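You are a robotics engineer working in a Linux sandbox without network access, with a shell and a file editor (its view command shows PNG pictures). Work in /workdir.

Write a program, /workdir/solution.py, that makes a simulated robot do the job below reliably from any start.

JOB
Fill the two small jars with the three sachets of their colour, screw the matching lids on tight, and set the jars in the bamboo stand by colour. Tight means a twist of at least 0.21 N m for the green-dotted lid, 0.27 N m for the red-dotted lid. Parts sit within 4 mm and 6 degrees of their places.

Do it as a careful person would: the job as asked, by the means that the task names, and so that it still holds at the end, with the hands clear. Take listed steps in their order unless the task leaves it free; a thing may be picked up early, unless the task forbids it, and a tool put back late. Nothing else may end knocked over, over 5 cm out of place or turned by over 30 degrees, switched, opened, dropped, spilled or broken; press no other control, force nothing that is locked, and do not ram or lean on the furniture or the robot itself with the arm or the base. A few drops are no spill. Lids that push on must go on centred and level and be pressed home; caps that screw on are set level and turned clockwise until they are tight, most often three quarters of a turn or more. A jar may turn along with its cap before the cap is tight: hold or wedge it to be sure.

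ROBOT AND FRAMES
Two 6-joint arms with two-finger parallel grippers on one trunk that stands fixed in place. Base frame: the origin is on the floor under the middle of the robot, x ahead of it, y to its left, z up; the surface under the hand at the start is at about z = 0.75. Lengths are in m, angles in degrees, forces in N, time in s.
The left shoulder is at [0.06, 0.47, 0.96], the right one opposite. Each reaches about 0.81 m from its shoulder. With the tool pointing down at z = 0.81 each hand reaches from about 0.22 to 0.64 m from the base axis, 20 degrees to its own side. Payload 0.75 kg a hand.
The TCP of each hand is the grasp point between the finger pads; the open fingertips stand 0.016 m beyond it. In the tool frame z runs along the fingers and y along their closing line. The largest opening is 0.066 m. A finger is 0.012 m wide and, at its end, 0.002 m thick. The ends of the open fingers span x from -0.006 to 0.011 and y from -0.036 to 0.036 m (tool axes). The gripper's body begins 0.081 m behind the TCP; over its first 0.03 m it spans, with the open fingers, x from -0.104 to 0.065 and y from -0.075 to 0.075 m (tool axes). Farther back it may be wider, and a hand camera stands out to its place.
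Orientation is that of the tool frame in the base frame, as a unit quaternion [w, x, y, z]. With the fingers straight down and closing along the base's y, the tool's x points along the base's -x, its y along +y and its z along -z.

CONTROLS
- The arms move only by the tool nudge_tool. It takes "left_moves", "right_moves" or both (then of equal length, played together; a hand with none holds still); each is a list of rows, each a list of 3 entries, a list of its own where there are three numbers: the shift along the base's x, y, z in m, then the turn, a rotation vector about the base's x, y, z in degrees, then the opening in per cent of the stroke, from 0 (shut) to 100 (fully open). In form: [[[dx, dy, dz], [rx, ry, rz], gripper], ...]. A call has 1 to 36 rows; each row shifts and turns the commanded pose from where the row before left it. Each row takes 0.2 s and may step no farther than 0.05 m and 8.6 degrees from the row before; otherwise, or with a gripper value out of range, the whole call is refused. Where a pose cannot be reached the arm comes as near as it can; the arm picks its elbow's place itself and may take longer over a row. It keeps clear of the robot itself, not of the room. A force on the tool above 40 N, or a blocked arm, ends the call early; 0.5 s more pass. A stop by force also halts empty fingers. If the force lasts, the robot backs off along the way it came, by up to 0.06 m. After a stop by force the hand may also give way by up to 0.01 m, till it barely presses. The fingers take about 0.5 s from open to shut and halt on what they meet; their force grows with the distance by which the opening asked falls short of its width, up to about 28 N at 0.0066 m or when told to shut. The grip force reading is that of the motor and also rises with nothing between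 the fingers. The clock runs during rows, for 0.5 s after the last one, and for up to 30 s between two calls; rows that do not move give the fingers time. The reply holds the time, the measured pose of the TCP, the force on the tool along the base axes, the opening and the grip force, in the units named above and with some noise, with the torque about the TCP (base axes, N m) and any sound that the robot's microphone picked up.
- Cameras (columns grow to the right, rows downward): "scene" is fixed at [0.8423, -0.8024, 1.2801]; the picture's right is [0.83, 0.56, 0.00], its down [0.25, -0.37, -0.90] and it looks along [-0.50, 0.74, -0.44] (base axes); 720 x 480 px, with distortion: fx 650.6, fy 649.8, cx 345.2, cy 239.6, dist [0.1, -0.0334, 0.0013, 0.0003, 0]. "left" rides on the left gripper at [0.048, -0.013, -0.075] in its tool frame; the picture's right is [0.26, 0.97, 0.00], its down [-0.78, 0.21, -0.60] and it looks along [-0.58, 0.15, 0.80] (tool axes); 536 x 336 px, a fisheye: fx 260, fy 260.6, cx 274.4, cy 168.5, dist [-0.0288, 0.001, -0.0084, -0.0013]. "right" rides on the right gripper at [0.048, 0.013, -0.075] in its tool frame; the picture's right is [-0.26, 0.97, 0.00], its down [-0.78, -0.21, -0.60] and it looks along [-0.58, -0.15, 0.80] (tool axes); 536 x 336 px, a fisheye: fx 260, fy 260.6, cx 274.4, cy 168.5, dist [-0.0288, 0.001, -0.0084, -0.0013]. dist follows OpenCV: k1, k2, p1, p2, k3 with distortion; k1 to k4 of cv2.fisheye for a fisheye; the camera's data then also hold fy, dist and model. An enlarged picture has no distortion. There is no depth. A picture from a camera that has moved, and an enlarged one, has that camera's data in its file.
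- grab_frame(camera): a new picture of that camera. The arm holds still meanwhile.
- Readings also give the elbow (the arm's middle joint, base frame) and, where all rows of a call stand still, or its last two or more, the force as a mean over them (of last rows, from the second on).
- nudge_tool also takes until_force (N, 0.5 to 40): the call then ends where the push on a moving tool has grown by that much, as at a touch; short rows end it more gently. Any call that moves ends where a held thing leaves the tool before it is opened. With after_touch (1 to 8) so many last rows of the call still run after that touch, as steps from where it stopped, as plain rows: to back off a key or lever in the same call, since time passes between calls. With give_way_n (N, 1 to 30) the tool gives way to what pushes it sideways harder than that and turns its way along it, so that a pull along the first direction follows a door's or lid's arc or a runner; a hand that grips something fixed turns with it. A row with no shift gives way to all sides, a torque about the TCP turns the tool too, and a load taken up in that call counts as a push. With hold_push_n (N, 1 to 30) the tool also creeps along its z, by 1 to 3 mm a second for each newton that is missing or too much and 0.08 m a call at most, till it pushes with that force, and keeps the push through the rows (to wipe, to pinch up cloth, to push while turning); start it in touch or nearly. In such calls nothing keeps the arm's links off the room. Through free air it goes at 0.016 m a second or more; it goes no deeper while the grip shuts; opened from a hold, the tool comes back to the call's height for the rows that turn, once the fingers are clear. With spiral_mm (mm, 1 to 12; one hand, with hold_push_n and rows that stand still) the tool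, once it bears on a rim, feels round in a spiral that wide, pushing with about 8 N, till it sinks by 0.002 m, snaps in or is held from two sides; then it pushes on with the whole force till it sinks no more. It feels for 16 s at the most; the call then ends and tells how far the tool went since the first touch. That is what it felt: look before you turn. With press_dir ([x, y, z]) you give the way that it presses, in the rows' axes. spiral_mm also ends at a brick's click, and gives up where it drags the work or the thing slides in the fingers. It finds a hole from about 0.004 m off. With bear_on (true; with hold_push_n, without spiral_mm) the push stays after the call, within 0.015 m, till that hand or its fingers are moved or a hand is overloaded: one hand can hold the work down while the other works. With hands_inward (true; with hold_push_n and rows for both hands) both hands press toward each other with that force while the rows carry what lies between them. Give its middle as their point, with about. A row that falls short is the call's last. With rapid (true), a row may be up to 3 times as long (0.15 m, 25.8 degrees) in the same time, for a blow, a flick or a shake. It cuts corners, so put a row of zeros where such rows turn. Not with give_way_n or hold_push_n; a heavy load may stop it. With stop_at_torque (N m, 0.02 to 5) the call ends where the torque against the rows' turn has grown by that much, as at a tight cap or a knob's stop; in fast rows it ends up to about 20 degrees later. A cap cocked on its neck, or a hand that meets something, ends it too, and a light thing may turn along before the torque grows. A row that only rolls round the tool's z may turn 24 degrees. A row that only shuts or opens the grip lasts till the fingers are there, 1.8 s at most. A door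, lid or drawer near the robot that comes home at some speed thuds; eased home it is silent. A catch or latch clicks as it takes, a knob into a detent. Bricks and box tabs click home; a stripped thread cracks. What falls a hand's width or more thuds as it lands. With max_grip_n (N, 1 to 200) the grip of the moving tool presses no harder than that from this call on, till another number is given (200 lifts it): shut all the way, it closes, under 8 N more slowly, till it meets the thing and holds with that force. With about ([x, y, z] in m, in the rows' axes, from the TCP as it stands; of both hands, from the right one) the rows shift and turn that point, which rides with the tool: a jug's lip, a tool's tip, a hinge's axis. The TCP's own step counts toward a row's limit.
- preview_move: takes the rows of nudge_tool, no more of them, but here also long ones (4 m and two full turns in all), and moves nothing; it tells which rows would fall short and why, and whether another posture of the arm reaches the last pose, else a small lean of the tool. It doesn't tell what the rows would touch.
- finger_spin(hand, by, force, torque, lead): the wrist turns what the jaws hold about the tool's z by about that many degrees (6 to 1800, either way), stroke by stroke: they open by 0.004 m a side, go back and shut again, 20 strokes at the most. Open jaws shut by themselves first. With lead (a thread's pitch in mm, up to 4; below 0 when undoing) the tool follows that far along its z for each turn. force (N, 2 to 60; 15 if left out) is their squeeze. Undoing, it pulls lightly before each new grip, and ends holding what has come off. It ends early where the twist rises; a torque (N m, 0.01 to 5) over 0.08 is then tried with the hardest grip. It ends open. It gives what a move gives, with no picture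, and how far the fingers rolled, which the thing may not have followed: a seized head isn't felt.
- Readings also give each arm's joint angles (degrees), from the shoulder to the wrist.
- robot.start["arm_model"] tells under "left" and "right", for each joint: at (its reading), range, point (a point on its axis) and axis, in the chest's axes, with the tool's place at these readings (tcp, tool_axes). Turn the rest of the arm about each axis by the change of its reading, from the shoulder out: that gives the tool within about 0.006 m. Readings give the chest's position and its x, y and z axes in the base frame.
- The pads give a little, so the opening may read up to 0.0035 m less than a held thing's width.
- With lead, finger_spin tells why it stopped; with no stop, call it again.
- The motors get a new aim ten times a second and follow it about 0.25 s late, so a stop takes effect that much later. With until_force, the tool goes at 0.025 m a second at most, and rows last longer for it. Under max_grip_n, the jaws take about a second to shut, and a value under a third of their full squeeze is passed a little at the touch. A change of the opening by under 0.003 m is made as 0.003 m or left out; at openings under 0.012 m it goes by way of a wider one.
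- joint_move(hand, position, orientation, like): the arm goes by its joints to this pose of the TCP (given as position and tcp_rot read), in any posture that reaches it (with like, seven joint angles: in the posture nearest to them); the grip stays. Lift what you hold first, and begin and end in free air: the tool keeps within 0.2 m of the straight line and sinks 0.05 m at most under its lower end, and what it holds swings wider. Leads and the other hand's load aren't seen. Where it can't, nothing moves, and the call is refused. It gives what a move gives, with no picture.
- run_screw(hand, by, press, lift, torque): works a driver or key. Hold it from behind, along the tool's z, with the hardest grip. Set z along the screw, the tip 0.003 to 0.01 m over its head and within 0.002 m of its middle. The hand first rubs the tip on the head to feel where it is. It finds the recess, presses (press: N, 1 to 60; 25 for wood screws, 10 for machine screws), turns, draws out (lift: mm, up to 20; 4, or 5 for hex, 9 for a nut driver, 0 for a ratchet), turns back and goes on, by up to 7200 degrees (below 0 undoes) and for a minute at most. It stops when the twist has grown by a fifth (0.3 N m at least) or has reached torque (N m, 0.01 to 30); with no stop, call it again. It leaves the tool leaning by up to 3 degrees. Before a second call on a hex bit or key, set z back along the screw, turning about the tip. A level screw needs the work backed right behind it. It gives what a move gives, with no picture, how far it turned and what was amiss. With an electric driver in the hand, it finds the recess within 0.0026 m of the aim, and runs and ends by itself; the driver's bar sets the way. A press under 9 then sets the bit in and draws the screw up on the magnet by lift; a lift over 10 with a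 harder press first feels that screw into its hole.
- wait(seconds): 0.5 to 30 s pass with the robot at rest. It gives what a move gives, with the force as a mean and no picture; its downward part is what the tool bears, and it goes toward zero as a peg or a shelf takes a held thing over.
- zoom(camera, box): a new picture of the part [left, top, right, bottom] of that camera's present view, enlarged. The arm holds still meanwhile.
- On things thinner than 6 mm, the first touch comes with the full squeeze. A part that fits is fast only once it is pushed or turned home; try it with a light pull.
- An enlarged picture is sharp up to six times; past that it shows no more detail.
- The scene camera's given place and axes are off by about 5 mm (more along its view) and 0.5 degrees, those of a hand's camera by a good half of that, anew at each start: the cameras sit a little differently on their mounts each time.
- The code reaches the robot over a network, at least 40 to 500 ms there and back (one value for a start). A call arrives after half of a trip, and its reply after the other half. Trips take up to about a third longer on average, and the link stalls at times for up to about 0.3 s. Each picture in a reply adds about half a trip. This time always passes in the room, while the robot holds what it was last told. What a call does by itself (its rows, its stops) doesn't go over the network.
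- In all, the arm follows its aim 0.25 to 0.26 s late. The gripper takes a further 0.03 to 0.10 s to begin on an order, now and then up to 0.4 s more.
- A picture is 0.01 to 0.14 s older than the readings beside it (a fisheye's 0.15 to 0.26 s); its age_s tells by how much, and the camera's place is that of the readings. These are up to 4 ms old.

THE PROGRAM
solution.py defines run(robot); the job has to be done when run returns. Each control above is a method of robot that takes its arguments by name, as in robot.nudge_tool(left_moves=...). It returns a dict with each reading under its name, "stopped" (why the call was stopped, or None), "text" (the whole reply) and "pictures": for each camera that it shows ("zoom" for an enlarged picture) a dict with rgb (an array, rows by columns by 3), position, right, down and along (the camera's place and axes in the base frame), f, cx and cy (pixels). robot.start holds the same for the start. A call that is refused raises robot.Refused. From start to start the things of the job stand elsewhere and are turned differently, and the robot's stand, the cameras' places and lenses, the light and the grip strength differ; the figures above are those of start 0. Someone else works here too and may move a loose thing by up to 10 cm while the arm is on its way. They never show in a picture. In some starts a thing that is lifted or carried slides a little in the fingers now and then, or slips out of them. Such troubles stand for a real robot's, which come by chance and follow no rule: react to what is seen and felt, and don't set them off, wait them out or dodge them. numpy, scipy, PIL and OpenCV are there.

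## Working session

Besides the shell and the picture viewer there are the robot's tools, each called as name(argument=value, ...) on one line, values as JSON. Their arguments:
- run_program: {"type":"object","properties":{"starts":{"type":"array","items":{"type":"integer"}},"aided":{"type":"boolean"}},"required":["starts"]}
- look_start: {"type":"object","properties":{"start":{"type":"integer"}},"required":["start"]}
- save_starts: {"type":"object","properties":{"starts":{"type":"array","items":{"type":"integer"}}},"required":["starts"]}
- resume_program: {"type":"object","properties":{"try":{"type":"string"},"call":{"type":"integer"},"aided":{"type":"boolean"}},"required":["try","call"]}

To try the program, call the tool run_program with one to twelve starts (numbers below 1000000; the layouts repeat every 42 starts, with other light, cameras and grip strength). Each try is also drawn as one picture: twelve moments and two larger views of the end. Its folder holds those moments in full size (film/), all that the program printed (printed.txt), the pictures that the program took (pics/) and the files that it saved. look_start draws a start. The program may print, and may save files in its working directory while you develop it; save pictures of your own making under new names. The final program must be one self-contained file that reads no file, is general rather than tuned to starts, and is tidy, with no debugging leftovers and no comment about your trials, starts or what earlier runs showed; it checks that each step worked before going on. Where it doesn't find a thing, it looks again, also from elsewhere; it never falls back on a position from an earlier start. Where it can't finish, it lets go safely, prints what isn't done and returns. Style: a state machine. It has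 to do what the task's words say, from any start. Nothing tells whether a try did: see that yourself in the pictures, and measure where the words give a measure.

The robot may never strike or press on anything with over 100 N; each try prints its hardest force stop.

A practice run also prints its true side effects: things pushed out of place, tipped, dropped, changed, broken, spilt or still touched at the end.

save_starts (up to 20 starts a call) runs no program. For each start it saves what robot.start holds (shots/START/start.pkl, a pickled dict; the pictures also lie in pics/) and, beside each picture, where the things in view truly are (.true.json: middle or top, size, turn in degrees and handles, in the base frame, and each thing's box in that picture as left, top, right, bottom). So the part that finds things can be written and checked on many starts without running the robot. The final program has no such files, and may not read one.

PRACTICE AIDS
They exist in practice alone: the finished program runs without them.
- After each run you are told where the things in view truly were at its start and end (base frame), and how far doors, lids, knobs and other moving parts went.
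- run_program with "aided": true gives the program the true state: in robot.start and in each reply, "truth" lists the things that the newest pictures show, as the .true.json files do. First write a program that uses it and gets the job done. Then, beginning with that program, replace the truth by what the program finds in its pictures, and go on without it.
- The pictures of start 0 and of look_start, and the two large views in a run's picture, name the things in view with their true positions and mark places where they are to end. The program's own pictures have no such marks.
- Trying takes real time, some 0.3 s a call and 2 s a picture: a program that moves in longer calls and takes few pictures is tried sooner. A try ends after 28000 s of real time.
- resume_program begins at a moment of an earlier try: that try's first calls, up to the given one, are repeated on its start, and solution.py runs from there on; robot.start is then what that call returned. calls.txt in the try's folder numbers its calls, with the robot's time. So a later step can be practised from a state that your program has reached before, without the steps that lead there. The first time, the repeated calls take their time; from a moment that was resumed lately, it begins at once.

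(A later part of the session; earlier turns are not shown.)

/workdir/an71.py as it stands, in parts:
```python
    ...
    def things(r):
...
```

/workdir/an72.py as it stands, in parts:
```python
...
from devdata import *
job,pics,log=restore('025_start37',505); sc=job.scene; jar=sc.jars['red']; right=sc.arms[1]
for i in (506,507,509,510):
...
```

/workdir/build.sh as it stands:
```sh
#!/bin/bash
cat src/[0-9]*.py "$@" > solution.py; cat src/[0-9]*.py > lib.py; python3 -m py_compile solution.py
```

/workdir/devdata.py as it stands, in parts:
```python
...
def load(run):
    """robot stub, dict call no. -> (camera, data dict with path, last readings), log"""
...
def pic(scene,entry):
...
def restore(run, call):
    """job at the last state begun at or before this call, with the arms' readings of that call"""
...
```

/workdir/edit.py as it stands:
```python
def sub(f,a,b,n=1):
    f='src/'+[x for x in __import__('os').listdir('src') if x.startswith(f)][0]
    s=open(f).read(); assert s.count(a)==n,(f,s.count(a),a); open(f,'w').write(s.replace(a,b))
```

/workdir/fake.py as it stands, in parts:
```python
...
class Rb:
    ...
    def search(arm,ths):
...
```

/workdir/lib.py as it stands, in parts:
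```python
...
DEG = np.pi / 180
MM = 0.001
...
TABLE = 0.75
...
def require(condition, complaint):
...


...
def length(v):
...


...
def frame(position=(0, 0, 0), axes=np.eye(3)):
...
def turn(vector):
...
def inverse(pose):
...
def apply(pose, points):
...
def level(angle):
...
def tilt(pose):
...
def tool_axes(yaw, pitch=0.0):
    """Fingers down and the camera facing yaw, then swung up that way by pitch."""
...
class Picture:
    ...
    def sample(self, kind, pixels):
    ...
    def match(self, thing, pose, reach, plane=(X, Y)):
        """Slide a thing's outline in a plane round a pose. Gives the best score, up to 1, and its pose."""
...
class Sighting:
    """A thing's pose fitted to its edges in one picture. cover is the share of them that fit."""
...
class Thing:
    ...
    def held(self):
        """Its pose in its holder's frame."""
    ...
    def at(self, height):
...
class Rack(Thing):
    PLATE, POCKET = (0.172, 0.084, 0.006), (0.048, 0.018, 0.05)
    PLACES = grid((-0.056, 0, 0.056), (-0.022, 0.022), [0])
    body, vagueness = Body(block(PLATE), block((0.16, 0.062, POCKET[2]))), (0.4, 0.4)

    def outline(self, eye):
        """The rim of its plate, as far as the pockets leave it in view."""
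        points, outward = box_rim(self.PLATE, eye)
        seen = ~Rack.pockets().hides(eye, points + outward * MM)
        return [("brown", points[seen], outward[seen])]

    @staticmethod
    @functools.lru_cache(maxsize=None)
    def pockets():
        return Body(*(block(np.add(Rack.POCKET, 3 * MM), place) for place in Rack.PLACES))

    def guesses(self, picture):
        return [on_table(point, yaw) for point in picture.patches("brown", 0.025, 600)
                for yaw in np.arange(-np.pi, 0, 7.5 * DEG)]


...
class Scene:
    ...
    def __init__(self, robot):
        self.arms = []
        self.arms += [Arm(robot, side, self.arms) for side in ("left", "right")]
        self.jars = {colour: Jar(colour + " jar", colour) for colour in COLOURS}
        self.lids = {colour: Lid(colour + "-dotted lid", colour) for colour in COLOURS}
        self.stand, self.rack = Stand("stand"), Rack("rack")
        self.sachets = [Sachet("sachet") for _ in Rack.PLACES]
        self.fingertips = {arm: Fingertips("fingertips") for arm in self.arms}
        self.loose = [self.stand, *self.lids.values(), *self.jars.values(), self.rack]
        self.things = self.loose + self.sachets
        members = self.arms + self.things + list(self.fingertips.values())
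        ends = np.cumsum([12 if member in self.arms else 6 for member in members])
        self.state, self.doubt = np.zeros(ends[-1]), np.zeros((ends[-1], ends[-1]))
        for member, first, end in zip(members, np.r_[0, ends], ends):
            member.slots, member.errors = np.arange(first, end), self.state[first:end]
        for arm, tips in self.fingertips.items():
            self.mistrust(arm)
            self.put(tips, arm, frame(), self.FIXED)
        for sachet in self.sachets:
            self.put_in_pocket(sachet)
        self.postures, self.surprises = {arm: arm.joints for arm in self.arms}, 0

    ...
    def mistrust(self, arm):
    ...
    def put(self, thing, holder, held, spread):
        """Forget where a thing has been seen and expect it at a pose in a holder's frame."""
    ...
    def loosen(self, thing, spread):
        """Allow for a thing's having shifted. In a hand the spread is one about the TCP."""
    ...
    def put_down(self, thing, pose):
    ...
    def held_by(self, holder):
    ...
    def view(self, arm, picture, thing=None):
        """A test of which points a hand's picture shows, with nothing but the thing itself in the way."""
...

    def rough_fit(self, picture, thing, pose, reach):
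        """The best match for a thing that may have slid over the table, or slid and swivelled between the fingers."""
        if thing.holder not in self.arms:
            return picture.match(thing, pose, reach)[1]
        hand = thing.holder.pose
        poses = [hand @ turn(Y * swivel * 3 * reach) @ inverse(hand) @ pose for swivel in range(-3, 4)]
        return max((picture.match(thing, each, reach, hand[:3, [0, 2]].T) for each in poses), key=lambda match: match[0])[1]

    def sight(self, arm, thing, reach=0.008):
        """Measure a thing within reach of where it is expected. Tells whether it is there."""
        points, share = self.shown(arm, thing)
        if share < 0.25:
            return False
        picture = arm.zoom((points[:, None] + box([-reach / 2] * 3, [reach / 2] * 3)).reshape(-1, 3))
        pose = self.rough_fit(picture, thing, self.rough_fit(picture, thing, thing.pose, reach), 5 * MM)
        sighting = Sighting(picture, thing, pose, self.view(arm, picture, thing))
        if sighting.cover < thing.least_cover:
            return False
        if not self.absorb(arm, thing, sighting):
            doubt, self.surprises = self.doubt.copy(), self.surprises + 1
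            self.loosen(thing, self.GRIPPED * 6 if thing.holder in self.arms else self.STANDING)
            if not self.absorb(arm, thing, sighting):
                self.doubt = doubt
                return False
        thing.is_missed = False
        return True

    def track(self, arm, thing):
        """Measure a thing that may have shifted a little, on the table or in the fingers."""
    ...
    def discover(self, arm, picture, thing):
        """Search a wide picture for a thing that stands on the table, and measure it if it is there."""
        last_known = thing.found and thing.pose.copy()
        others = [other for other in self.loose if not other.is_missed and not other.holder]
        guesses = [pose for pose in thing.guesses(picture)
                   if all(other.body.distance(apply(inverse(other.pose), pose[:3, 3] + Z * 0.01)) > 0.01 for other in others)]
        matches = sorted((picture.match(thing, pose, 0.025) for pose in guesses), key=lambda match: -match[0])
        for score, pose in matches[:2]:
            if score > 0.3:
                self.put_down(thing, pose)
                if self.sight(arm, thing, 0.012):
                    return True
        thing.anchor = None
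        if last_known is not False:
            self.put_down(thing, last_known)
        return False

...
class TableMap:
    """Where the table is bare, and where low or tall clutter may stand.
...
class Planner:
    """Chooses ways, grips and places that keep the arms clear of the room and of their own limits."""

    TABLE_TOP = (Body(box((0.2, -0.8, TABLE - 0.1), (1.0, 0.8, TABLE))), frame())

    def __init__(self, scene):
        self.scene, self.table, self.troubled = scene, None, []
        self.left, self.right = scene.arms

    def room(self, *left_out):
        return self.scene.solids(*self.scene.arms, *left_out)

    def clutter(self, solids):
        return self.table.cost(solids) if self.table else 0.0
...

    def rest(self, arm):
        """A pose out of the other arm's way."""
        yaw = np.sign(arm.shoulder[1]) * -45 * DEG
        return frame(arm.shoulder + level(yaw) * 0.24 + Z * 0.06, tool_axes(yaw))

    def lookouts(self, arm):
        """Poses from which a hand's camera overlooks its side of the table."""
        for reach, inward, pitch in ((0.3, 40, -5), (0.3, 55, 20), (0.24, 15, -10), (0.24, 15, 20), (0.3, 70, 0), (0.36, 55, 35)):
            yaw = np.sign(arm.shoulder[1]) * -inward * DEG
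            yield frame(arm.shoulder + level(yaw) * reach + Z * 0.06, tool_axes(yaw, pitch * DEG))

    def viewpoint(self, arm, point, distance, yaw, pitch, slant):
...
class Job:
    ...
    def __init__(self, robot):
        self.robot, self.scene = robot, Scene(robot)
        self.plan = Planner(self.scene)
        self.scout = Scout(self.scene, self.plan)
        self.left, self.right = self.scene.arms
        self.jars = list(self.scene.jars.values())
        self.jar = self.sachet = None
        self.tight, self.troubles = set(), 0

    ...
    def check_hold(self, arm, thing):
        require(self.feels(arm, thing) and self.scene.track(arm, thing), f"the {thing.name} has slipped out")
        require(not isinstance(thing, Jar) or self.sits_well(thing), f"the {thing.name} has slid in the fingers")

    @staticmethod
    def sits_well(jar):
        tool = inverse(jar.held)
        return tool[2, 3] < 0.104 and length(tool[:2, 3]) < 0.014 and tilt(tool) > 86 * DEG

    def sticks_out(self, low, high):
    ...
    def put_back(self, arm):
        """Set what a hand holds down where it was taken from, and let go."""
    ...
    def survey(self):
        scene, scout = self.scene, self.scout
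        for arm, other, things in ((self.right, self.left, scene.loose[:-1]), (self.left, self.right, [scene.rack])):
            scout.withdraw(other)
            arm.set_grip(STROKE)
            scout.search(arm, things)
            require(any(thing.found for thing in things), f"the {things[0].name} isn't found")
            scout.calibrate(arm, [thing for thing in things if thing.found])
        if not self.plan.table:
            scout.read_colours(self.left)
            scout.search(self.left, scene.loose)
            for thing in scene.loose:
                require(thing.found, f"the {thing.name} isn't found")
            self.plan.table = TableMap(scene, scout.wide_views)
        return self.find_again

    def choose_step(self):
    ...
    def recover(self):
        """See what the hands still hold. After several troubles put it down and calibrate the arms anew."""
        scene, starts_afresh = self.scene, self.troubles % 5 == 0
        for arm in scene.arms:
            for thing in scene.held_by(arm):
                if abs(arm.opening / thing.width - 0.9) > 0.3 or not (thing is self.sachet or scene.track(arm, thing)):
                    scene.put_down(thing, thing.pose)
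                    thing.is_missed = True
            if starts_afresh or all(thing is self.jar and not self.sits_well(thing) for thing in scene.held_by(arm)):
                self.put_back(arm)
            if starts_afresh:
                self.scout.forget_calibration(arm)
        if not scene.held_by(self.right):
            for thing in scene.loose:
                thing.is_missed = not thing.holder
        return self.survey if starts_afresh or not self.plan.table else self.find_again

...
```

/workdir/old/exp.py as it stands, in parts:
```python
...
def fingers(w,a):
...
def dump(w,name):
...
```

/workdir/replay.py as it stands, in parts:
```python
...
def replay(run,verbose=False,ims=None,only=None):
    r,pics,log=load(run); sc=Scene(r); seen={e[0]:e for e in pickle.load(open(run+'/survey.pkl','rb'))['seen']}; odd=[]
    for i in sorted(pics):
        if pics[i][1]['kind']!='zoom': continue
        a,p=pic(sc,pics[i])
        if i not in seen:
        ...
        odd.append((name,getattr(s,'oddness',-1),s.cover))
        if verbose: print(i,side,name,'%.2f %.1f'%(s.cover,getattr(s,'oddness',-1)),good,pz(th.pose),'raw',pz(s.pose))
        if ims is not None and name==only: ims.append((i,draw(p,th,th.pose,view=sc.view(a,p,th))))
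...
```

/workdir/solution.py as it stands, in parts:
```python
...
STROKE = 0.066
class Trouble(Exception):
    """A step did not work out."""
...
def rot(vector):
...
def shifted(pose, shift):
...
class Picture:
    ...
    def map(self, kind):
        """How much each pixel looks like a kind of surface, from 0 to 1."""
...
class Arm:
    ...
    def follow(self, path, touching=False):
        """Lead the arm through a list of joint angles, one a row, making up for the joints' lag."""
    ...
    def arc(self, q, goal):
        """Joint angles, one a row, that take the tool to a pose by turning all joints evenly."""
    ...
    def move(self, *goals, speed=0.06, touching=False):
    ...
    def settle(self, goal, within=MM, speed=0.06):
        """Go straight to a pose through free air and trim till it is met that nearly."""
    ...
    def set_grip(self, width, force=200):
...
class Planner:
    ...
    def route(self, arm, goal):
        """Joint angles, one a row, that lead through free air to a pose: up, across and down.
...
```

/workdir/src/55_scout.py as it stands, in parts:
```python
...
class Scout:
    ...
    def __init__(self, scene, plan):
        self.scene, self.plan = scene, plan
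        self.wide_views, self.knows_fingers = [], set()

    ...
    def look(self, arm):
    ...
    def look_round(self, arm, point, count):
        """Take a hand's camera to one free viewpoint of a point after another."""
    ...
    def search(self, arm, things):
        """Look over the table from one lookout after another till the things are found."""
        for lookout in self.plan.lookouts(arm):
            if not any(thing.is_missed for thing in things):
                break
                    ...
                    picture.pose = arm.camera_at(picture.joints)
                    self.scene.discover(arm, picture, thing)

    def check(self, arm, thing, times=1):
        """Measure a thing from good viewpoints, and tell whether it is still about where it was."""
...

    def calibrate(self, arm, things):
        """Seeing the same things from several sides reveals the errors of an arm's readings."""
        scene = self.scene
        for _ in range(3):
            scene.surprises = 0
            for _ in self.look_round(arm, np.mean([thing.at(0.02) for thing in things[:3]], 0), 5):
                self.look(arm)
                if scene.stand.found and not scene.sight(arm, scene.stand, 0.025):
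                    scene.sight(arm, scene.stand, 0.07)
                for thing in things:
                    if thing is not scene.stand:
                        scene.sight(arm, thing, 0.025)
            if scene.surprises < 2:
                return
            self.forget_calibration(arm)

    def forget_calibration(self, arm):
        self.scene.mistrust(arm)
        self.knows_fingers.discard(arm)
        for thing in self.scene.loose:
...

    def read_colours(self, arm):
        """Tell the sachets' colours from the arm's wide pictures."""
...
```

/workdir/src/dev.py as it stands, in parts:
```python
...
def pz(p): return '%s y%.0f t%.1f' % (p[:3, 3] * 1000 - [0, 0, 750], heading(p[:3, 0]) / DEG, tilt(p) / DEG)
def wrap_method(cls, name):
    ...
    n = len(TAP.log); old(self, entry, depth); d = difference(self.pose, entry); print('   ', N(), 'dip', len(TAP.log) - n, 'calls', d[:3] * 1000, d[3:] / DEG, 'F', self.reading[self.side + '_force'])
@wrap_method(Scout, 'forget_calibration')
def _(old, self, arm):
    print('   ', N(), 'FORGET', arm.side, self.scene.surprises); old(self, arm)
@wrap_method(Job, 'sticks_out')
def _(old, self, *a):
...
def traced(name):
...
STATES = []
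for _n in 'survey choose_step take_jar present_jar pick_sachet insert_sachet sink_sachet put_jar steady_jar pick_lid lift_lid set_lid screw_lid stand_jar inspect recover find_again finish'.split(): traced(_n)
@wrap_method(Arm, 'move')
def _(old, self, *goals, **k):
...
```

```bash
cd /workdir && cat > an73.py <<'E'
# collect held-thing sightings (picture, true-ish pose, hand pose)
import sys,glob,random
from devdata import *
random.seed(1); cases=[]
for run in sorted(glob.glob('runs/025_*')):
    S=pickle.load(open(run+'/survey.pkl','rb')); name=run[5:]
    sel=[e for e in S['seen'] if e[1]=='right' and e[6] and ('jar' in e[2]) and e[3][2,3]>0.755]
    for e in random.sample(sel,5): cases.append((name,)+e)
pickle.dump(cases,open('tmp/held.pkl','wb')); print(len(cases))
E
python3 an73.py
cat > an74.py <<'E'
import sys,time
from devdata import *
cases=pickle.load(open('tmp/held.pkl','rb'))
cases+=[('025_start37',i,'right','red jar',None,None,None,True) for i in (506,507,509,510)]
def fitA(sc,a,p,jar,reach):
    pose=sc.rough_fit(p,jar,sc.rough_fit(p,jar,jar.pose,reach),5*MM); return Sighting(p,jar,pose,sc.view(a,p,jar))
def make(reaches,top):
  def fit(sc,a,p,jar,reach):
    hand=a.pose; v=sc.view(a,p,jar)
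    m=sorted((p.match(jar,hand@turn(Y*sw*3*reach)@jar.held,reach,hand[:3,[0,2]].T) for sw in range(-3,4)),key=lambda m:-m[0])
    return max((Sighting(p,jar,q,v,reaches) for s,q in m[:top]),key=lambda s:s.cover)
  return fit
F={'now':fitA,'30x1':make((30,20,10,5,3),1),'30x3':make((30,20,10,5,3),3),'30x7':make((30,20,10,5,3),7),'40x4':make((40,40,20,20,10,5,3),4)}
res={k:[] for k in F}; rng=np.random.default_rng(0); last=None
for run,i,side,name,before,saw,cam,ok in cases:
    job,pics,log=restore(run,i-1); sc=job.scene; jar=sc.jars[name.split()[0]]; a,p=pic(sc,pics[i])
    if jar.holder is not a:
        sc.put(jar,a,inverse(a.pose)@saw,sc.GRIPPED)
    if saw is None: true=apply(jar.pose,Z*.067)+np.array([-2.5,-8.5,-20.5])*MM; helds=[jar.held]
    else:
        true=apply(p.pose@inverse(cam)@saw,Z*.067); h=inverse(a.pose)@p.pose@inverse(cam)@saw
        helds=[frame((rng.uniform(-.025,0.005),0,rng.uniform(-.008,.008)))@turn(Y*rng.uniform(-15,15)*DEG)@h for _ in range(2)]
    for h in helds:
        sc.put(jar,a,h,sc.GRIPPED)
        for k,f in F.items():
            s=f(sc,a,p,jar,0.035); err=length(apply(s.pose,Z*.067)-true)
            res[k].append((s.cover>=0.4,err<3*MM))
            if saw is None: print(i,k,'%.2f %.1f'%(s.cover,err*1000),end=' | ')
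        if saw is None: print()
for k,v in res.items():
    v=np.array(v); print(k,'good',np.sum(v[:,0]&v[:,1]),'wrong',np.sum(v[:,0]&~v[:,1]),'none',np.sum(~v[:,0]))
E
time python3 an74.py
```

```text
60
506 now 0.21 16.5 | 506 30x1 0.34 3.7 | 506 30x3 0.77 0.6 | 506 30x7 0.77 0.6 | 506 40x4 0.77 0.6 | 
507 now 0.31 3.4 | 507 30x1 0.34 3.1 | 507 30x3 0.75 0.6 | 507 30x7 0.75 0.6 | 507 40x4 0.73 0.7 | 
509 now 0.23 15.4 | 509 30x1 0.34 3.8 | 509 30x3 0.79 0.6 | 509 30x7 0.79 0.6 | 509 40x4 0.79 0.6 | 
510 now 0.39 3.8 | 510 30x1 0.75 0.6 | 510 30x3 0.75 0.6 | 510 30x7 0.75 0.6 | 510 40x4 0.73 0.6 | 
now good 116 wrong 1 none 7
30x1 good 106 wrong 0 none 18
30x3 good 121 wrong 0 none 3
30x7 good 124 wrong 0 none 0
40x4 good 123 wrong 0 none 1
real	1m3.578s
user	1m3.166s
sys	0m0.285s
```

```bash
cd /workdir && cat > an75.py <<'E'
import sys,glob,random
from devdata import *
random.seed(2); out={}
def fitN(sc,a,p,th,reach,reaches):
    hand=th.holder.pose; v=sc.view(a,p,th)
    m=[p.match(th,hand@turn(Y*sw*3*reach)@th.held,reach,hand[:3,[0,2]].T)[1] for sw in range(-3,4)]
    return max((Sighting(p,th,q,v,reaches) for q in m),key=lambda s:s.cover)
for run in sorted(glob.glob('runs/025_*')):
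    S=pickle.load(open(run+'/survey.pkl','rb')); name=run[5:]
    for kind,n in (('jar',4),('lid',3),('sachet',4)):
        sel=[e for e in S['seen'] if e[6] and kind in e[2] and e[3][2,3]>0.757 and e[1]=='right' and (kind!='lid' or abs(e[3][2,3]-.876)>.006)]
        for i,side,nm,before,saw,cam,ok in random.sample(sel,min(n,len(sel))):
            job,pics,log=restore(name,i-1); sc=job.scene; a,p=pic(sc,pics[i])
            th=[t for t in sc.things if t.name==nm][0] if kind!='sachet' else job.sachet
            holder=sc.arms[0] if kind=='sachet' else a
            fix=p.pose@inverse(cam); sc.put(th,holder,inverse(holder.pose)@fix@before,sc.GRIPPED)
            s0=Sighting(p,th,sc.rough_fit(p,th,sc.rough_fit(p,th,th.pose,.008),5*MM),sc.view(a,p,th))
            for r in ((10,5,3),(20,10,5,3),(30,20,10,5,3)):
                s=fitN(sc,a,p,th,0.008,r); h=th.eye_level
                out.setdefault((kind,r),[]).append((s.cover-s0.cover,length(apply(s.pose,Z*h)-apply(s0.pose,Z*h))*1000,np.arccos(min(1,s.pose[:3,2]@s0.pose[:3,2]))/DEG))
np.set_printoptions(precision=2)
for k,v in out.items(): v=np.array(v); print(k,len(v),'mean',v.mean(0),'p90',np.percentile(v,90,0),'max',v.max(0),'min',v[:,0].min())
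E
time python3 an75.py
```

```text
('jar', (10, 5, 3)) 48 mean [0.01 0.02 0.18] p90 [0.03 0.05 1.04] max [0.03 0.15 1.09] min -0.015625
('jar', (20, 10, 5, 3)) 48 mean [0.01 0.02 0.18] p90 [0.03 0.04 1.04] max [0.05 0.14 1.09] min -0.015625
('jar', (30, 20, 10, 5, 3)) 48 mean [0.01 0.02 0.18] p90 [0.02 0.04 1.04] max [0.06 0.13 1.08] min -0.015625
('lid', (10, 5, 3)) 36 mean [0.   0.   0.71] p90 [0.   0.   1.11] max [0.   0.01 1.21] min 0.0
('lid', (20, 10, 5, 3)) 36 mean [0.   0.   0.71] p90 [0.   0.   1.11] max [0.   0.01 1.21] min 0.0
('lid', (30, 20, 10, 5, 3)) 36 mean [0.   0.   0.71] p90 [0.   0.   1.11] max [0.   0.01 1.21] min 0.0
('sachet', (10, 5, 3)) 48 mean [0.02 0.11 0.22] p90 [0.04 0.19 1.11] max [0.1  1.72 1.62] min 0.0
('sachet', (20, 10, 5, 3)) 48 mean [0.01 0.06 0.16] p90 [0.03 0.14 0.85] max [0.07 0.39 1.26] min -0.019230769230769273
('sachet', (30, 20, 10, 5, 3)) 48 mean [0.01 0.05 0.16] p90 [0.03 0.12 0.85] max [0.07 0.37 1.1 ] min 0.0
real	1m15.236s
user	1m13.705s
sys	0m0.472s
```

```bash
cd /workdir && grep -c FORGET runs/02[35]_*/out.txt | grep -v ":0"; for d in runs/02[35]_*; do awk -v d=$d '/find_again/{exit} /sight r stand OK/{a++} /sight r stand NO/{b++} /sight l rack OK/{c++} /sight l rack NO/{e++} /sight l stand OK/{f++} /sight l stand NO/{g++} END{printf "%s r-stand %d/%d rack %d/%d l-stand %d/%d\n",substr(d,6),a,b,c,e,f,g}' $d/out.txt; done
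```

```text
runs/025_start30/out.txt:1
runs/025_start37/out.txt:2
023_start0 r-stand 6/0 rack 6/1 l-stand 4/0
023_start14 r-stand 6/0 rack 6/0 l-stand 2/0
023_start15 r-stand 6/0 rack 6/2 l-stand 3/0
023_start18 r-stand 6/0 rack 6/0 l-stand 3/0
023_start22 r-stand 6/0 rack 6/0 l-stand 4/0
023_start23 r-stand 6/0 rack 6/0 l-stand 4/0
023_start24 r-stand 5/0 rack 6/0 l-stand 3/0
023_start25 r-stand 6/0 rack 6/0 l-stand 4/0
023_start26 r-stand 6/0 rack 6/0 l-stand 5/0
023_start27 r-stand 6/0 rack 6/0 l-stand 5/0
025_start28 r-stand 6/0 rack 6/0 l-stand 5/0
025_start29 r-stand 6/0 rack 6/0 l-stand 5/0
025_start30 r-stand 15/0 rack 9/19 l-stand 7/15
025_start31 r-stand 6/0 rack 6/0 l-stand 3/0
025_start32 r-stand 5/0 rack 6/0 l-stand 2/0
025_start33 r-stand 6/0 rack 6/2 l-stand 4/0
025_start34 r-stand 6/0 rack 6/1 l-stand 2/0
025_start35 r-stand 6/0 rack 6/0 l-stand 4/0
025_start36 r-stand 6/0 rack 6/0 l-stand 3/0
025_start37 r-stand 5/0 rack 6/0 l-stand 4/0
025_start38 r-stand 6/0 rack 6/0 l-stand 3/0
025_start39 r-stand 6/0 rack 6/0 l-stand 2/2
```

```bash
cd /workdir && cat > tmp/e1.py <<'E'
from edit import sub
sub('40','''            self.mistrust(arm)
            self.put(tips''','''            self.put(tips''')
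sub('40','''    def rough_fit(self, picture, thing, pose, reach):
        """The best match for a thing that may have slid over the table, or slid and swivelled between the fingers."""
        if thing.holder not in self.arms:
            return picture.match(thing, pose, reach)[1]
        hand = thing.holder.pose
        poses = [hand @ turn(Y * swivel * 3 * reach) @ inverse(hand) @ pose for swivel in range(-3, 4)]
        return max((picture.match(thing, each, reach, hand[:3, [0, 2]].T) for each in poses), key=lambda match: match[0])[1]

    def sight(self, arm, thing, reach=0.008):
''','''    def fit(self, arm, picture, thing, reach):
        """The best fit of a thing that may have slid over the table, or slid and swivelled between the fingers."""
        in_view = self.view(arm, picture, thing)
        if thing.holder not in self.arms:
            _, pose = picture.match(thing, thing.pose, reach)
            return Sighting(picture, thing, picture.match(thing, pose, 5 * MM)[1], in_view)
        hand = thing.holder.pose
        matches = [picture.match(thing, hand @ turn(Y * swivel * 3 * reach) @ thing.held, reach, hand[:3, [0, 2]].T)
                   for swivel in range(-3, 4)]
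        sightings = [Sighting(picture, thing, pose, in_view, (30, 20, 10, 5, 3)) for _, pose in matches]
        return max(sightings, key=lambda sighting: sighting.cover)

    def sight(self, arm, thing, reach=0.008, extra_cover=0.0):
''')
sub('40','''        pose = self.rough_fit(picture, thing, self.rough_fit(picture, thing, thing.pose, reach), 5 * MM)
        sighting = Sighting(picture, thing, pose, self.view(arm, picture, thing))
        if sighting.cover < thing.least_cover:''','''        sighting = self.fit(arm, picture, thing, reach)
        if sighting.cover < thing.least_cover + extra_cover:''')
sub('40','if self.sight(arm, thing, 0.012):','if self.sight(arm, thing, 0.012, 0.15):')
s=open('src/55_scout.py').read()
a=s.index('    def calibrate('); b=s.index('    def read_colours')
s=s[:a]+'''    def calibrate(self, arm, things):
        """Find some things and see them from several sides, which reveals the errors of an arm's readings."""
        scene = self.scene
        scene.mistrust(arm)
        self.knows_fingers.discard(arm)
        for thing in things:
            if thing.found and not thing.holder:
                scene.loosen(thing, scene.STANDING)
        self.search(arm, things)
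        things, sightings, scene.surprises = [thing for thing in things if thing.found], 0, 0
        require(things, f"the {arm.side} camera finds nothing")
        for _ in self.look_round(arm, np.mean([thing.at(0.02) for thing in things[:3]], 0), 5):
            self.look(arm)
            if scene.stand.found and not scene.sight(arm, scene.stand, 0.025):
                scene.sight(arm, scene.stand, 0.07)
            sightings += sum(scene.sight(arm, thing, 0.025) for thing in things if thing is not scene.stand)
        require(sightings > 2 and scene.surprises < 2, f"the {arm.side} camera's pictures don't agree")

'''+s[b:]
open('src/55_scout.py','w').write(s)
sub('55','''        for lookout in self.plan.lookouts(arm):
            if not any''','''        for lookout in np.roll(self.plan.lookouts(arm), -self.searches[arm], 0):
            if not any''')
sub('55','''        self.wide_views, self.knows_fingers = [], set()''','''        self.wide_views, self.knows_fingers, self.searches = [], set(), dict.fromkeys(scene.arms, 0)''')
sub('55','''                    self.scene.discover(arm, picture, thing)
''','''                    self.scene.discover(arm, picture, thing)
        self.searches[arm] += 1
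''')
sub('50','''        for reach, inward, pitch in ((0.3, 40, -5), (0.3, 55, 20), (0.24, 15, -10), (0.24, 15, 20), (0.3, 70, 0), (0.36, 55, 35)):
            yaw = np.sign(arm.shoulder[1]) * -inward * DEG
            yield frame(arm.shoulder + level(yaw) * reach + Z * 0.06, tool_axes(yaw, pitch * DEG))
''','''        return [self.raised(arm, *lookout) for lookout in self.LOOKOUTS]
''')
sub('50','''    def rest(self, arm):
        """A pose out of the other arm's way."""
        yaw = np.sign(arm.shoulder[1]) * -45 * DEG
        return frame(arm.shoulder + level(yaw) * 0.24 + Z * 0.06, tool_axes(yaw))
''','''    @staticmethod
    def raised(arm, reach, inward, pitch):
        yaw = np.sign(arm.shoulder[1]) * -inward * DEG
        return frame(arm.shoulder + level(yaw) * reach + Z * 0.06, tool_axes(yaw, pitch * DEG))

    def rest(self, arm):
        """A pose out of the other arm's way."""
        return self.raised(arm, 0.24, 45, 0)
''')
sub('50','''(1.0, 0.8, TABLE))), frame())
''','''(1.0, 0.8, TABLE))), frame())
    LOOKOUTS = ((0.3, 40, -5), (0.3, 55, 20), (0.24, 15, -10), (0.24, 15, 20), (0.3, 70, 0), (0.36, 55, 35))
''')
sub('60','''            scout.search(arm, things)
            require(any(thing.found for thing in things), f"the {things[0].name} isn't found")
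            scout.calibrate(arm, [thing for thing in things if thing.found])
''','''            scout.calibrate(arm, things)
''')
sub('60','''            self.plan.table = TableMap(scene, scout.wide_views)
''','''            self.plan.table = TableMap(scene, scout.wide_views)
        self.is_surveyed = True
''')
sub('60','self.tight, self.troubles = set(), 0','self.tight, self.troubles, self.is_surveyed = set(), 0, False')
sub('60','''        scene, starts_afresh = self.scene, self.troubles % 5 == 0
        for arm in scene.arms:
            for thing in scene.held_by(arm):
                if abs(arm.opening / thing.width - 0.9) > 0.3 or not (thing is self.sachet or scene.track(arm, thing)):
                    scene.put_down(thing, thing.pose)
                    thing.is_missed = True
            if starts_afresh or all(thing is self.jar and not self.sits_well(thing) for thing in scene.held_by(arm)):
                self.put_back(arm)
            if starts_afresh:
                self.scout.forget_calibration(arm)
''','''        scene = self.scene
        self.is_surveyed &= self.troubles % 5 > 0
        for arm in scene.arms:
            is_held_well = False
            for thing in scene.held_by(arm):
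                if abs(arm.opening / thing.width - 0.9) > 0.3:
                    scene.put_down(thing, thing.pose)
                    thing.is_missed = True
                else:
                    is_held_well = thing is self.sachet or scene.track(arm, thing) and self.sits_well(thing)
            if not (is_held_well and self.is_surveyed):
                self.put_back(arm)
''')
sub('60','return self.survey if starts_afresh or not self.plan.table else self.find_again','return self.find_again if self.is_surveyed else self.survey')
sub('60','''        require(not isinstance(thing, Jar) or self.sits_well(thing), f"the {thing.name} has slid in the fingers")

    @staticmethod
    def sits_well(jar):
        tool = inverse(jar.held)
        return tool[2, 3] < 0.104 and length(tool[:2, 3]) < 0.014 and tilt(tool) > 86 * DEG
''','''        require(self.sits_well(thing), f"the {thing.name} has slid in the fingers")

    @staticmethod
    def sits_well(thing):
        tool = inverse(thing.held)
        return not isinstance(thing, Jar) or tool[2, 3] < 0.104 and length(tool[:2, 3]) < 0.014 and tilt(tool) > 86 * DEG
''')
s=open('src/dev.py').read()
a=s.index("@wrap_method(Scout, 'forget_calibration')"); b=s.index("@wrap_method(Job, 'sticks_out')")
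open('src/dev.py','w').write(s[:a]+s[b:])
E
PYTHONPATH=. python3 tmp/e1.py && ./build.sh src/dev.py && cat fake.py allfake.sh
```

```text
"""Kinematic dry run of the job against the true layouts: logic, planning time and clearances."""
import lib, sys, time, pickle
from lib import *
from layouts import things
np.set_printoptions(suppress=True,linewidth=220,precision=1)
def pz(p): return '%s y%.0f' % (np.round(p[:3, 3] * 1000 - [0, 0, 750]), heading(p[:3, 0]) / DEG)
class Rb:
    class Refused(Exception): pass
def world(s):
    T=things(s); d={t['name']:t for t in T}; b=d.get('kitchen scale tare button')
    btn=np.array(b['centre'][:2]) if b else np.array(d['kitchen scale']['centre'][:2])-[0.083,0.06]
    clutter={'box':(Body(block((0.215,0.28,0.37))),on_table(btn+[0.084,0.372],-2*DEG)),'scale':(Body(block((0.22,0.17,0.02))),on_table(btn+[0.083,0.06],3*DEG)),
             'bowl':(Body(cylinder(0.075,0.068)),on_table(btn+[0.073,-0.37]))}
    return T,d,btn,clutter
def carry(c):
    c=np.array(c+[Z*0]*2); d=length(np.diff(c,axis=0)); d*=d<0.06; return d.sum(),d@(c[1:,2]>0.83)
def dry(s,verbose=False,swap=False,hook=None):
    T,d,btn,clutter=world(s); r=Rb(); r.start=pickle.load(open(f'shots/{s}/start.pkl','rb')); job=Job(r); sc=job.scene
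    jars=[t for t in T if t['name']=='small jar']; jars.sort(key=lambda t:t['centre'][1],reverse=swap)
    true={sc.stand:d['bamboo jar stand'],sc.rack:d['sachet rack'],sc.lids['green']:d['green-dotted lid'],sc.lids['red']:d['red-dotted lid'],sc.jars['green']:jars[0],sc.jars['red']:jars[1]}
    carried=[]; worst={}; state=['']; rows=[0]; twisted=[0]; trace=[]
    for arm in sc.arms:
        arm.reading=dict(arm.reading)
        def follow(path,touching=False,arm=arm):
            rows[0]+=len(path)+6
            for q in path:
                so=arm.solids(q); so+=[(t.body,so[0][1]@t.held) for t in sc.held_by(arm)]
                for t in sc.held_by(arm):
                    if isinstance(t,Jar): carried.append((so[0][1]@t.held)[:3,3])
                for n,c in clutter.items():
                    g=min(gap(x,c) for x in so)
                    if g<worst.get(n,(1,))[0]: worst[n]=(g,state[0],arm.side)+((pz(so[0][1]),np.round(q/DEG),pz(arm.pose),pz(arm.tool_at(path[-1]))) if verbose else ())
                if not path: continue
                m=min((q-arm.LOW).min(),(arm.HIGH-q).min())
                if m<0: print('   LIMIT',state[0],arm.side,q/DEG); break
            if path: arm.joints=path[-1]
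        def send(poses,arm=arm,**k):
            q=arm.solve(poses[-1],arm.joints); dq=q[5]-arm.joints[5]; arm.joints=np.r_[arm.joints[:5],q[5]]; twisted[0]+=max(dq,0); rows[0]+=3
            arm.reading['right_wrist_torque']=[0,0,0.09+max(0,twisted[0]/DEG-350)*0.02]
        def set_grip(w,force=200,arm=arm):
            arm.reading[arm.side+'_opening']=min(w,0.066) if w else 0.006 if force<10 else 0.058; rows[0]+=5; arm.grip=w/0.00066
        arm.follow,arm.send,arm.set_grip=follow,send,set_grip; arm.look=lambda arm=arm: None
    def sight(arm,th,reach=0):
        sh=sc.shown(arm,th)[1] if th not in sc.sachets else 1
        if sh<0.25 and verbose: print('      not shown',arm.side,th.name,round(sh,2))
        th.is_missed&=sh<0.25
        return sh>=0.25
    job.sticks_out=lambda lo,hi: lo>0.135
    sc.sight=sight; sc.sight_fingertips=lambda arm: True
    def search(arm,ths):
        for lookout in list(job.plan.lookouts(arm))[:2]:
            if all(t.found for t in ths) and arm is job.left: return
            job.scout.travel(arm,lookout)
            for t in ths: sc.put_down(t,on_table(true[t]['centre'],true[t]['yaw']*DEG)); t.is_missed=False
    job.scout.search=search
    def colours(arm):
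        for i,x in enumerate(sc.sachets): x.colour='green' if i in(0,3,4) else 'red'
    job.scout.read_colours=colours
    def table(scene,views):
        t=TM.__new__(TM); cells=grid(*t.LINES,[TABLE+MM]); bare=(cells[:,0]>btn[0]+EDGE[0])&(cells[:,1]>btn[1]+EDGE[1])
        for body,pose in list(clutter.values())+[(x.body,x.pose) for x in sc.loose[:0]]: bare&=body.distance(apply(inverse(pose),cells))>0.01
        sh=[len(l) for l in t.LINES]; m=lambda x:t._depths(x.astype(np.uint8).reshape(sh)); ins=lambda n:clutter[n][0].distance(apply(inverse(clutter[n][1]),cells+Z*0.01))<0.002
        t.room,t.low,t.tall=m(bare),m(ins('bowl')|ins('box')),m(ins('box')); return t
    lib.TableMap=table
    st=job.survey; slow=0; t0=time.process_time()
    for n in range(80):
        state[0]=st.__name__; t=time.process_time()
        if st.__name__=='set_lid': twisted[0]=0
        if hook: hook(job,st)
        try: nx=st()
        except Trouble as e: print(s,'TROUBLE',st.__name__,e); break
        dt=time.process_time()-t; slow=max(slow,dt)
        if st.__name__ in('take_jar','put_jar','steady_jar','stand_jar'): trace.append(st.__name__[:3]+job.jar.colour[0].upper())
        if verbose: print(st.__name__,job.jar and job.jar.name,'%.1fs'%dt,job.jar and pz(job.jar.pose),'L',np.round(job.left.joints/DEG),'R',np.round(job.right.joints/DEG))
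        st=nx
        if st is None: job.finish(); break
    print(s,'done' if not job.unplaced() else 'FAIL',' '.join(trace),'cpu %.0f slowest %.1f sim %.0f'%(time.process_time()-t0,slow,rows[0]*0.2),'carry %.1f hi %.2f'%carry(carried),{k:(round(v[0]*1000),)+v[1:] for k,v in worst.items() if v[0]<0.012},flush=True)
    return job
EDGE=(-0.305,-0.495); TM=TableMap
if __name__=='__main__':
    for s in sys.argv[2:]: dry(int(s),'v' in sys.argv[1],'s' in sys.argv[1])
export OMP_NUM_THREADS=1; python3 fake.py $1 $(seq 0 2 38) > tmp/f0.txt 2>&1 & python3 fake.py $1 $(seq 1 2 39) > tmp/f1.txt 2>&1; wait
cat tmp/f0.txt tmp/f1.txt | sort -n | sed 's/tak. put. //; s/tak. put. //; s/tak. put. sta/S/g; s/tak\(.\) put./mv\1/g' | cut -c1-170
```

```bash
cd /workdir && cat > mkhooks.py <<'E'
"""python3 mkhooks.py "start:state:nth:action[:arg],..." ...  -> src/hooks.py (dev only)"""
import sys,pickle,numpy as np
H={}
for a in sys.argv[1:]:
    for h in a.split(','):
        s,st,n,act,*arg=h.split(':'); S=pickle.load(open(f'shots/{s}/start.pkl','rb'))
        key=int(np.asarray(S['pictures']['scene']['rgb'],np.int64).sum())
        H.setdefault(int(s),[S['pictures']['scene']['position'],[]])[1].append((st,int(n),act,arg))
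open('src/hooks.py','w').write('HOOKS = %r\n'%H+open('hooks_body.py').read())
E
cat > hooks_body.py <<'E'
NOW = dict(job=None, hooks=[], count={}, state=None, nth=0)
def due(*actions):
    for h in NOW['hooks']:
        if h[:2] == (NOW['state'], NOW['nth']) and h[2] in actions:
            NOW['hooks'].remove(h); print('HOOK', h); return h
def hooked(name):
    old = getattr(Job, name)
    def g(self):
        if NOW['job'] is not self:
            p = np.array(self.robot.start['pictures']['scene']['position'])
            NOW.update(job=self, count={}, hooks=sum((list(v[1]) for v in HOOKS.values() if length(p - v[0]) < 2e-4), []))
        NOW['count'][name] = NOW['nth'] = NOW['count'].get(name, 0) + 1; NOW['state'] = name
        h = due('shift', 'stop')
        if h and h[2] == 'stop': return None
        if h:
            t = {'jar': lambda: self.jar, 'lid': lambda: self.lid, 'stand': lambda: self.scene.stand, 'rack': lambda: self.scene.rack}[h[3][0]]()
            d = [float(x) for x in h[3][1:]] + [0]
            t.anchor = shifted(t.anchor @ turn(Z * d[2] * DEG), np.r_[d[:2], 0] * MM)
        return old(self)
    g.__name__ = name; setattr(Job, name, g)
for _n in STATE_NAMES: hooked(_n)
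@wrap_method(Scout, 'travel')
def _(old, self, arm, goal):
    h = self.scene.held_by(arm) and due('drop', 'lay')
    if not h: return old(self, arm, goal)
    thing = self.scene.held_by(arm)[0]
    if h[2] == 'lay':
        x, y, yaw = map(float, h[3]); lying = frame((x / 1000, y / 1000, TABLE + 0.033), rot(Z * yaw * DEG) @ rot(Y * 84 * DEG)) @ frame(-Z * 0.077)
        tool = lying @ inverse(thing.held); arm.move(shifted(arm.pose, Z * 0.1)); arm.follow(arm.arc(arm.joints, shifted(tool, Z * 0.15))); arm.settle(shifted(tool, Z * 0.02), 2 * MM); arm.move(tool, touching=True)
        arm.set_grip(STROKE); arm.move(shifted(arm.pose, Z * 0.1)); arm.set_grip(0); raise Trouble('laid down')
    path = self.plan.route(arm, goal); k = max(1, int(len(path) * float(h[3][0])))
    arm.follow(path[:k]); print('   DROP at', pz(thing.pose)); arm.set_grip(STROKE if thing.width > 0.02 else 0.02); arm.set_grip(0, thing.grip_force)
    if path[k:]: arm.follow(path[k:])
E
python3 - <<'E'
from edit import sub
s=open('/workdir/src/dev.py').read()
s=s.replace("for _n in 'survey","STATE_NAMES = 'survey").replace("finish'.split(): traced(_n)","finish'.split()\nfor _n in STATE_NAMES: traced(_n)")
open('/workdir/src/dev.py','w').write(s)
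E
cat build.sh; python3 mkhooks.py 1:present_jar:1:drop:1,1:find_again:3:stop 2:present_jar:1:drop:0.6,2:find_again:3:stop 3:put_jar:1:drop:0.01,3:find_again:3:stop 4:insert_sachet:1:drop:0.2,4:find_again:3:stop 5:insert_sachet:1:drop:0.6,5:find_again:3:stop 6:insert_sachet:2:drop:1,6:find_again:3:stop 8:present_jar:1:drop:1,8:find_again:3:stop 9:put_jar:1:drop:0.01,9:find_again:3:stop && ./build.sh src/dev.py src/hooks.py && python3 -c "import lib" && tail -5 solution.py
```

```text
#!/bin/bash
cat src/[0-9]*.py "$@" > solution.py; cat src/[0-9]*.py > lib.py; python3 -m py_compile solution.py
        tool = lying @ inverse(thing.held); arm.move(shifted(arm.pose, Z * 0.1)); arm.follow(arm.arc(arm.joints, shifted(tool, Z * 0.15))); arm.settle(shifted(tool, Z * 0.02), 2 * MM); arm.move(tool, touching=True)
        arm.set_grip(STROKE); arm.move(shifted(arm.pose, Z * 0.1)); arm.set_grip(0); raise Trouble('laid down')
    path = self.plan.route(arm, goal); k = max(1, int(len(path) * float(h[3][0])))
    arm.follow(path[:k]); print('   DROP at', pz(thing.pose)); arm.set_grip(STROKE if thing.width > 0.02 else 0.02); arm.set_grip(0, thing.grip_force)
    if path[k:]: arm.follow(path[k:])
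```

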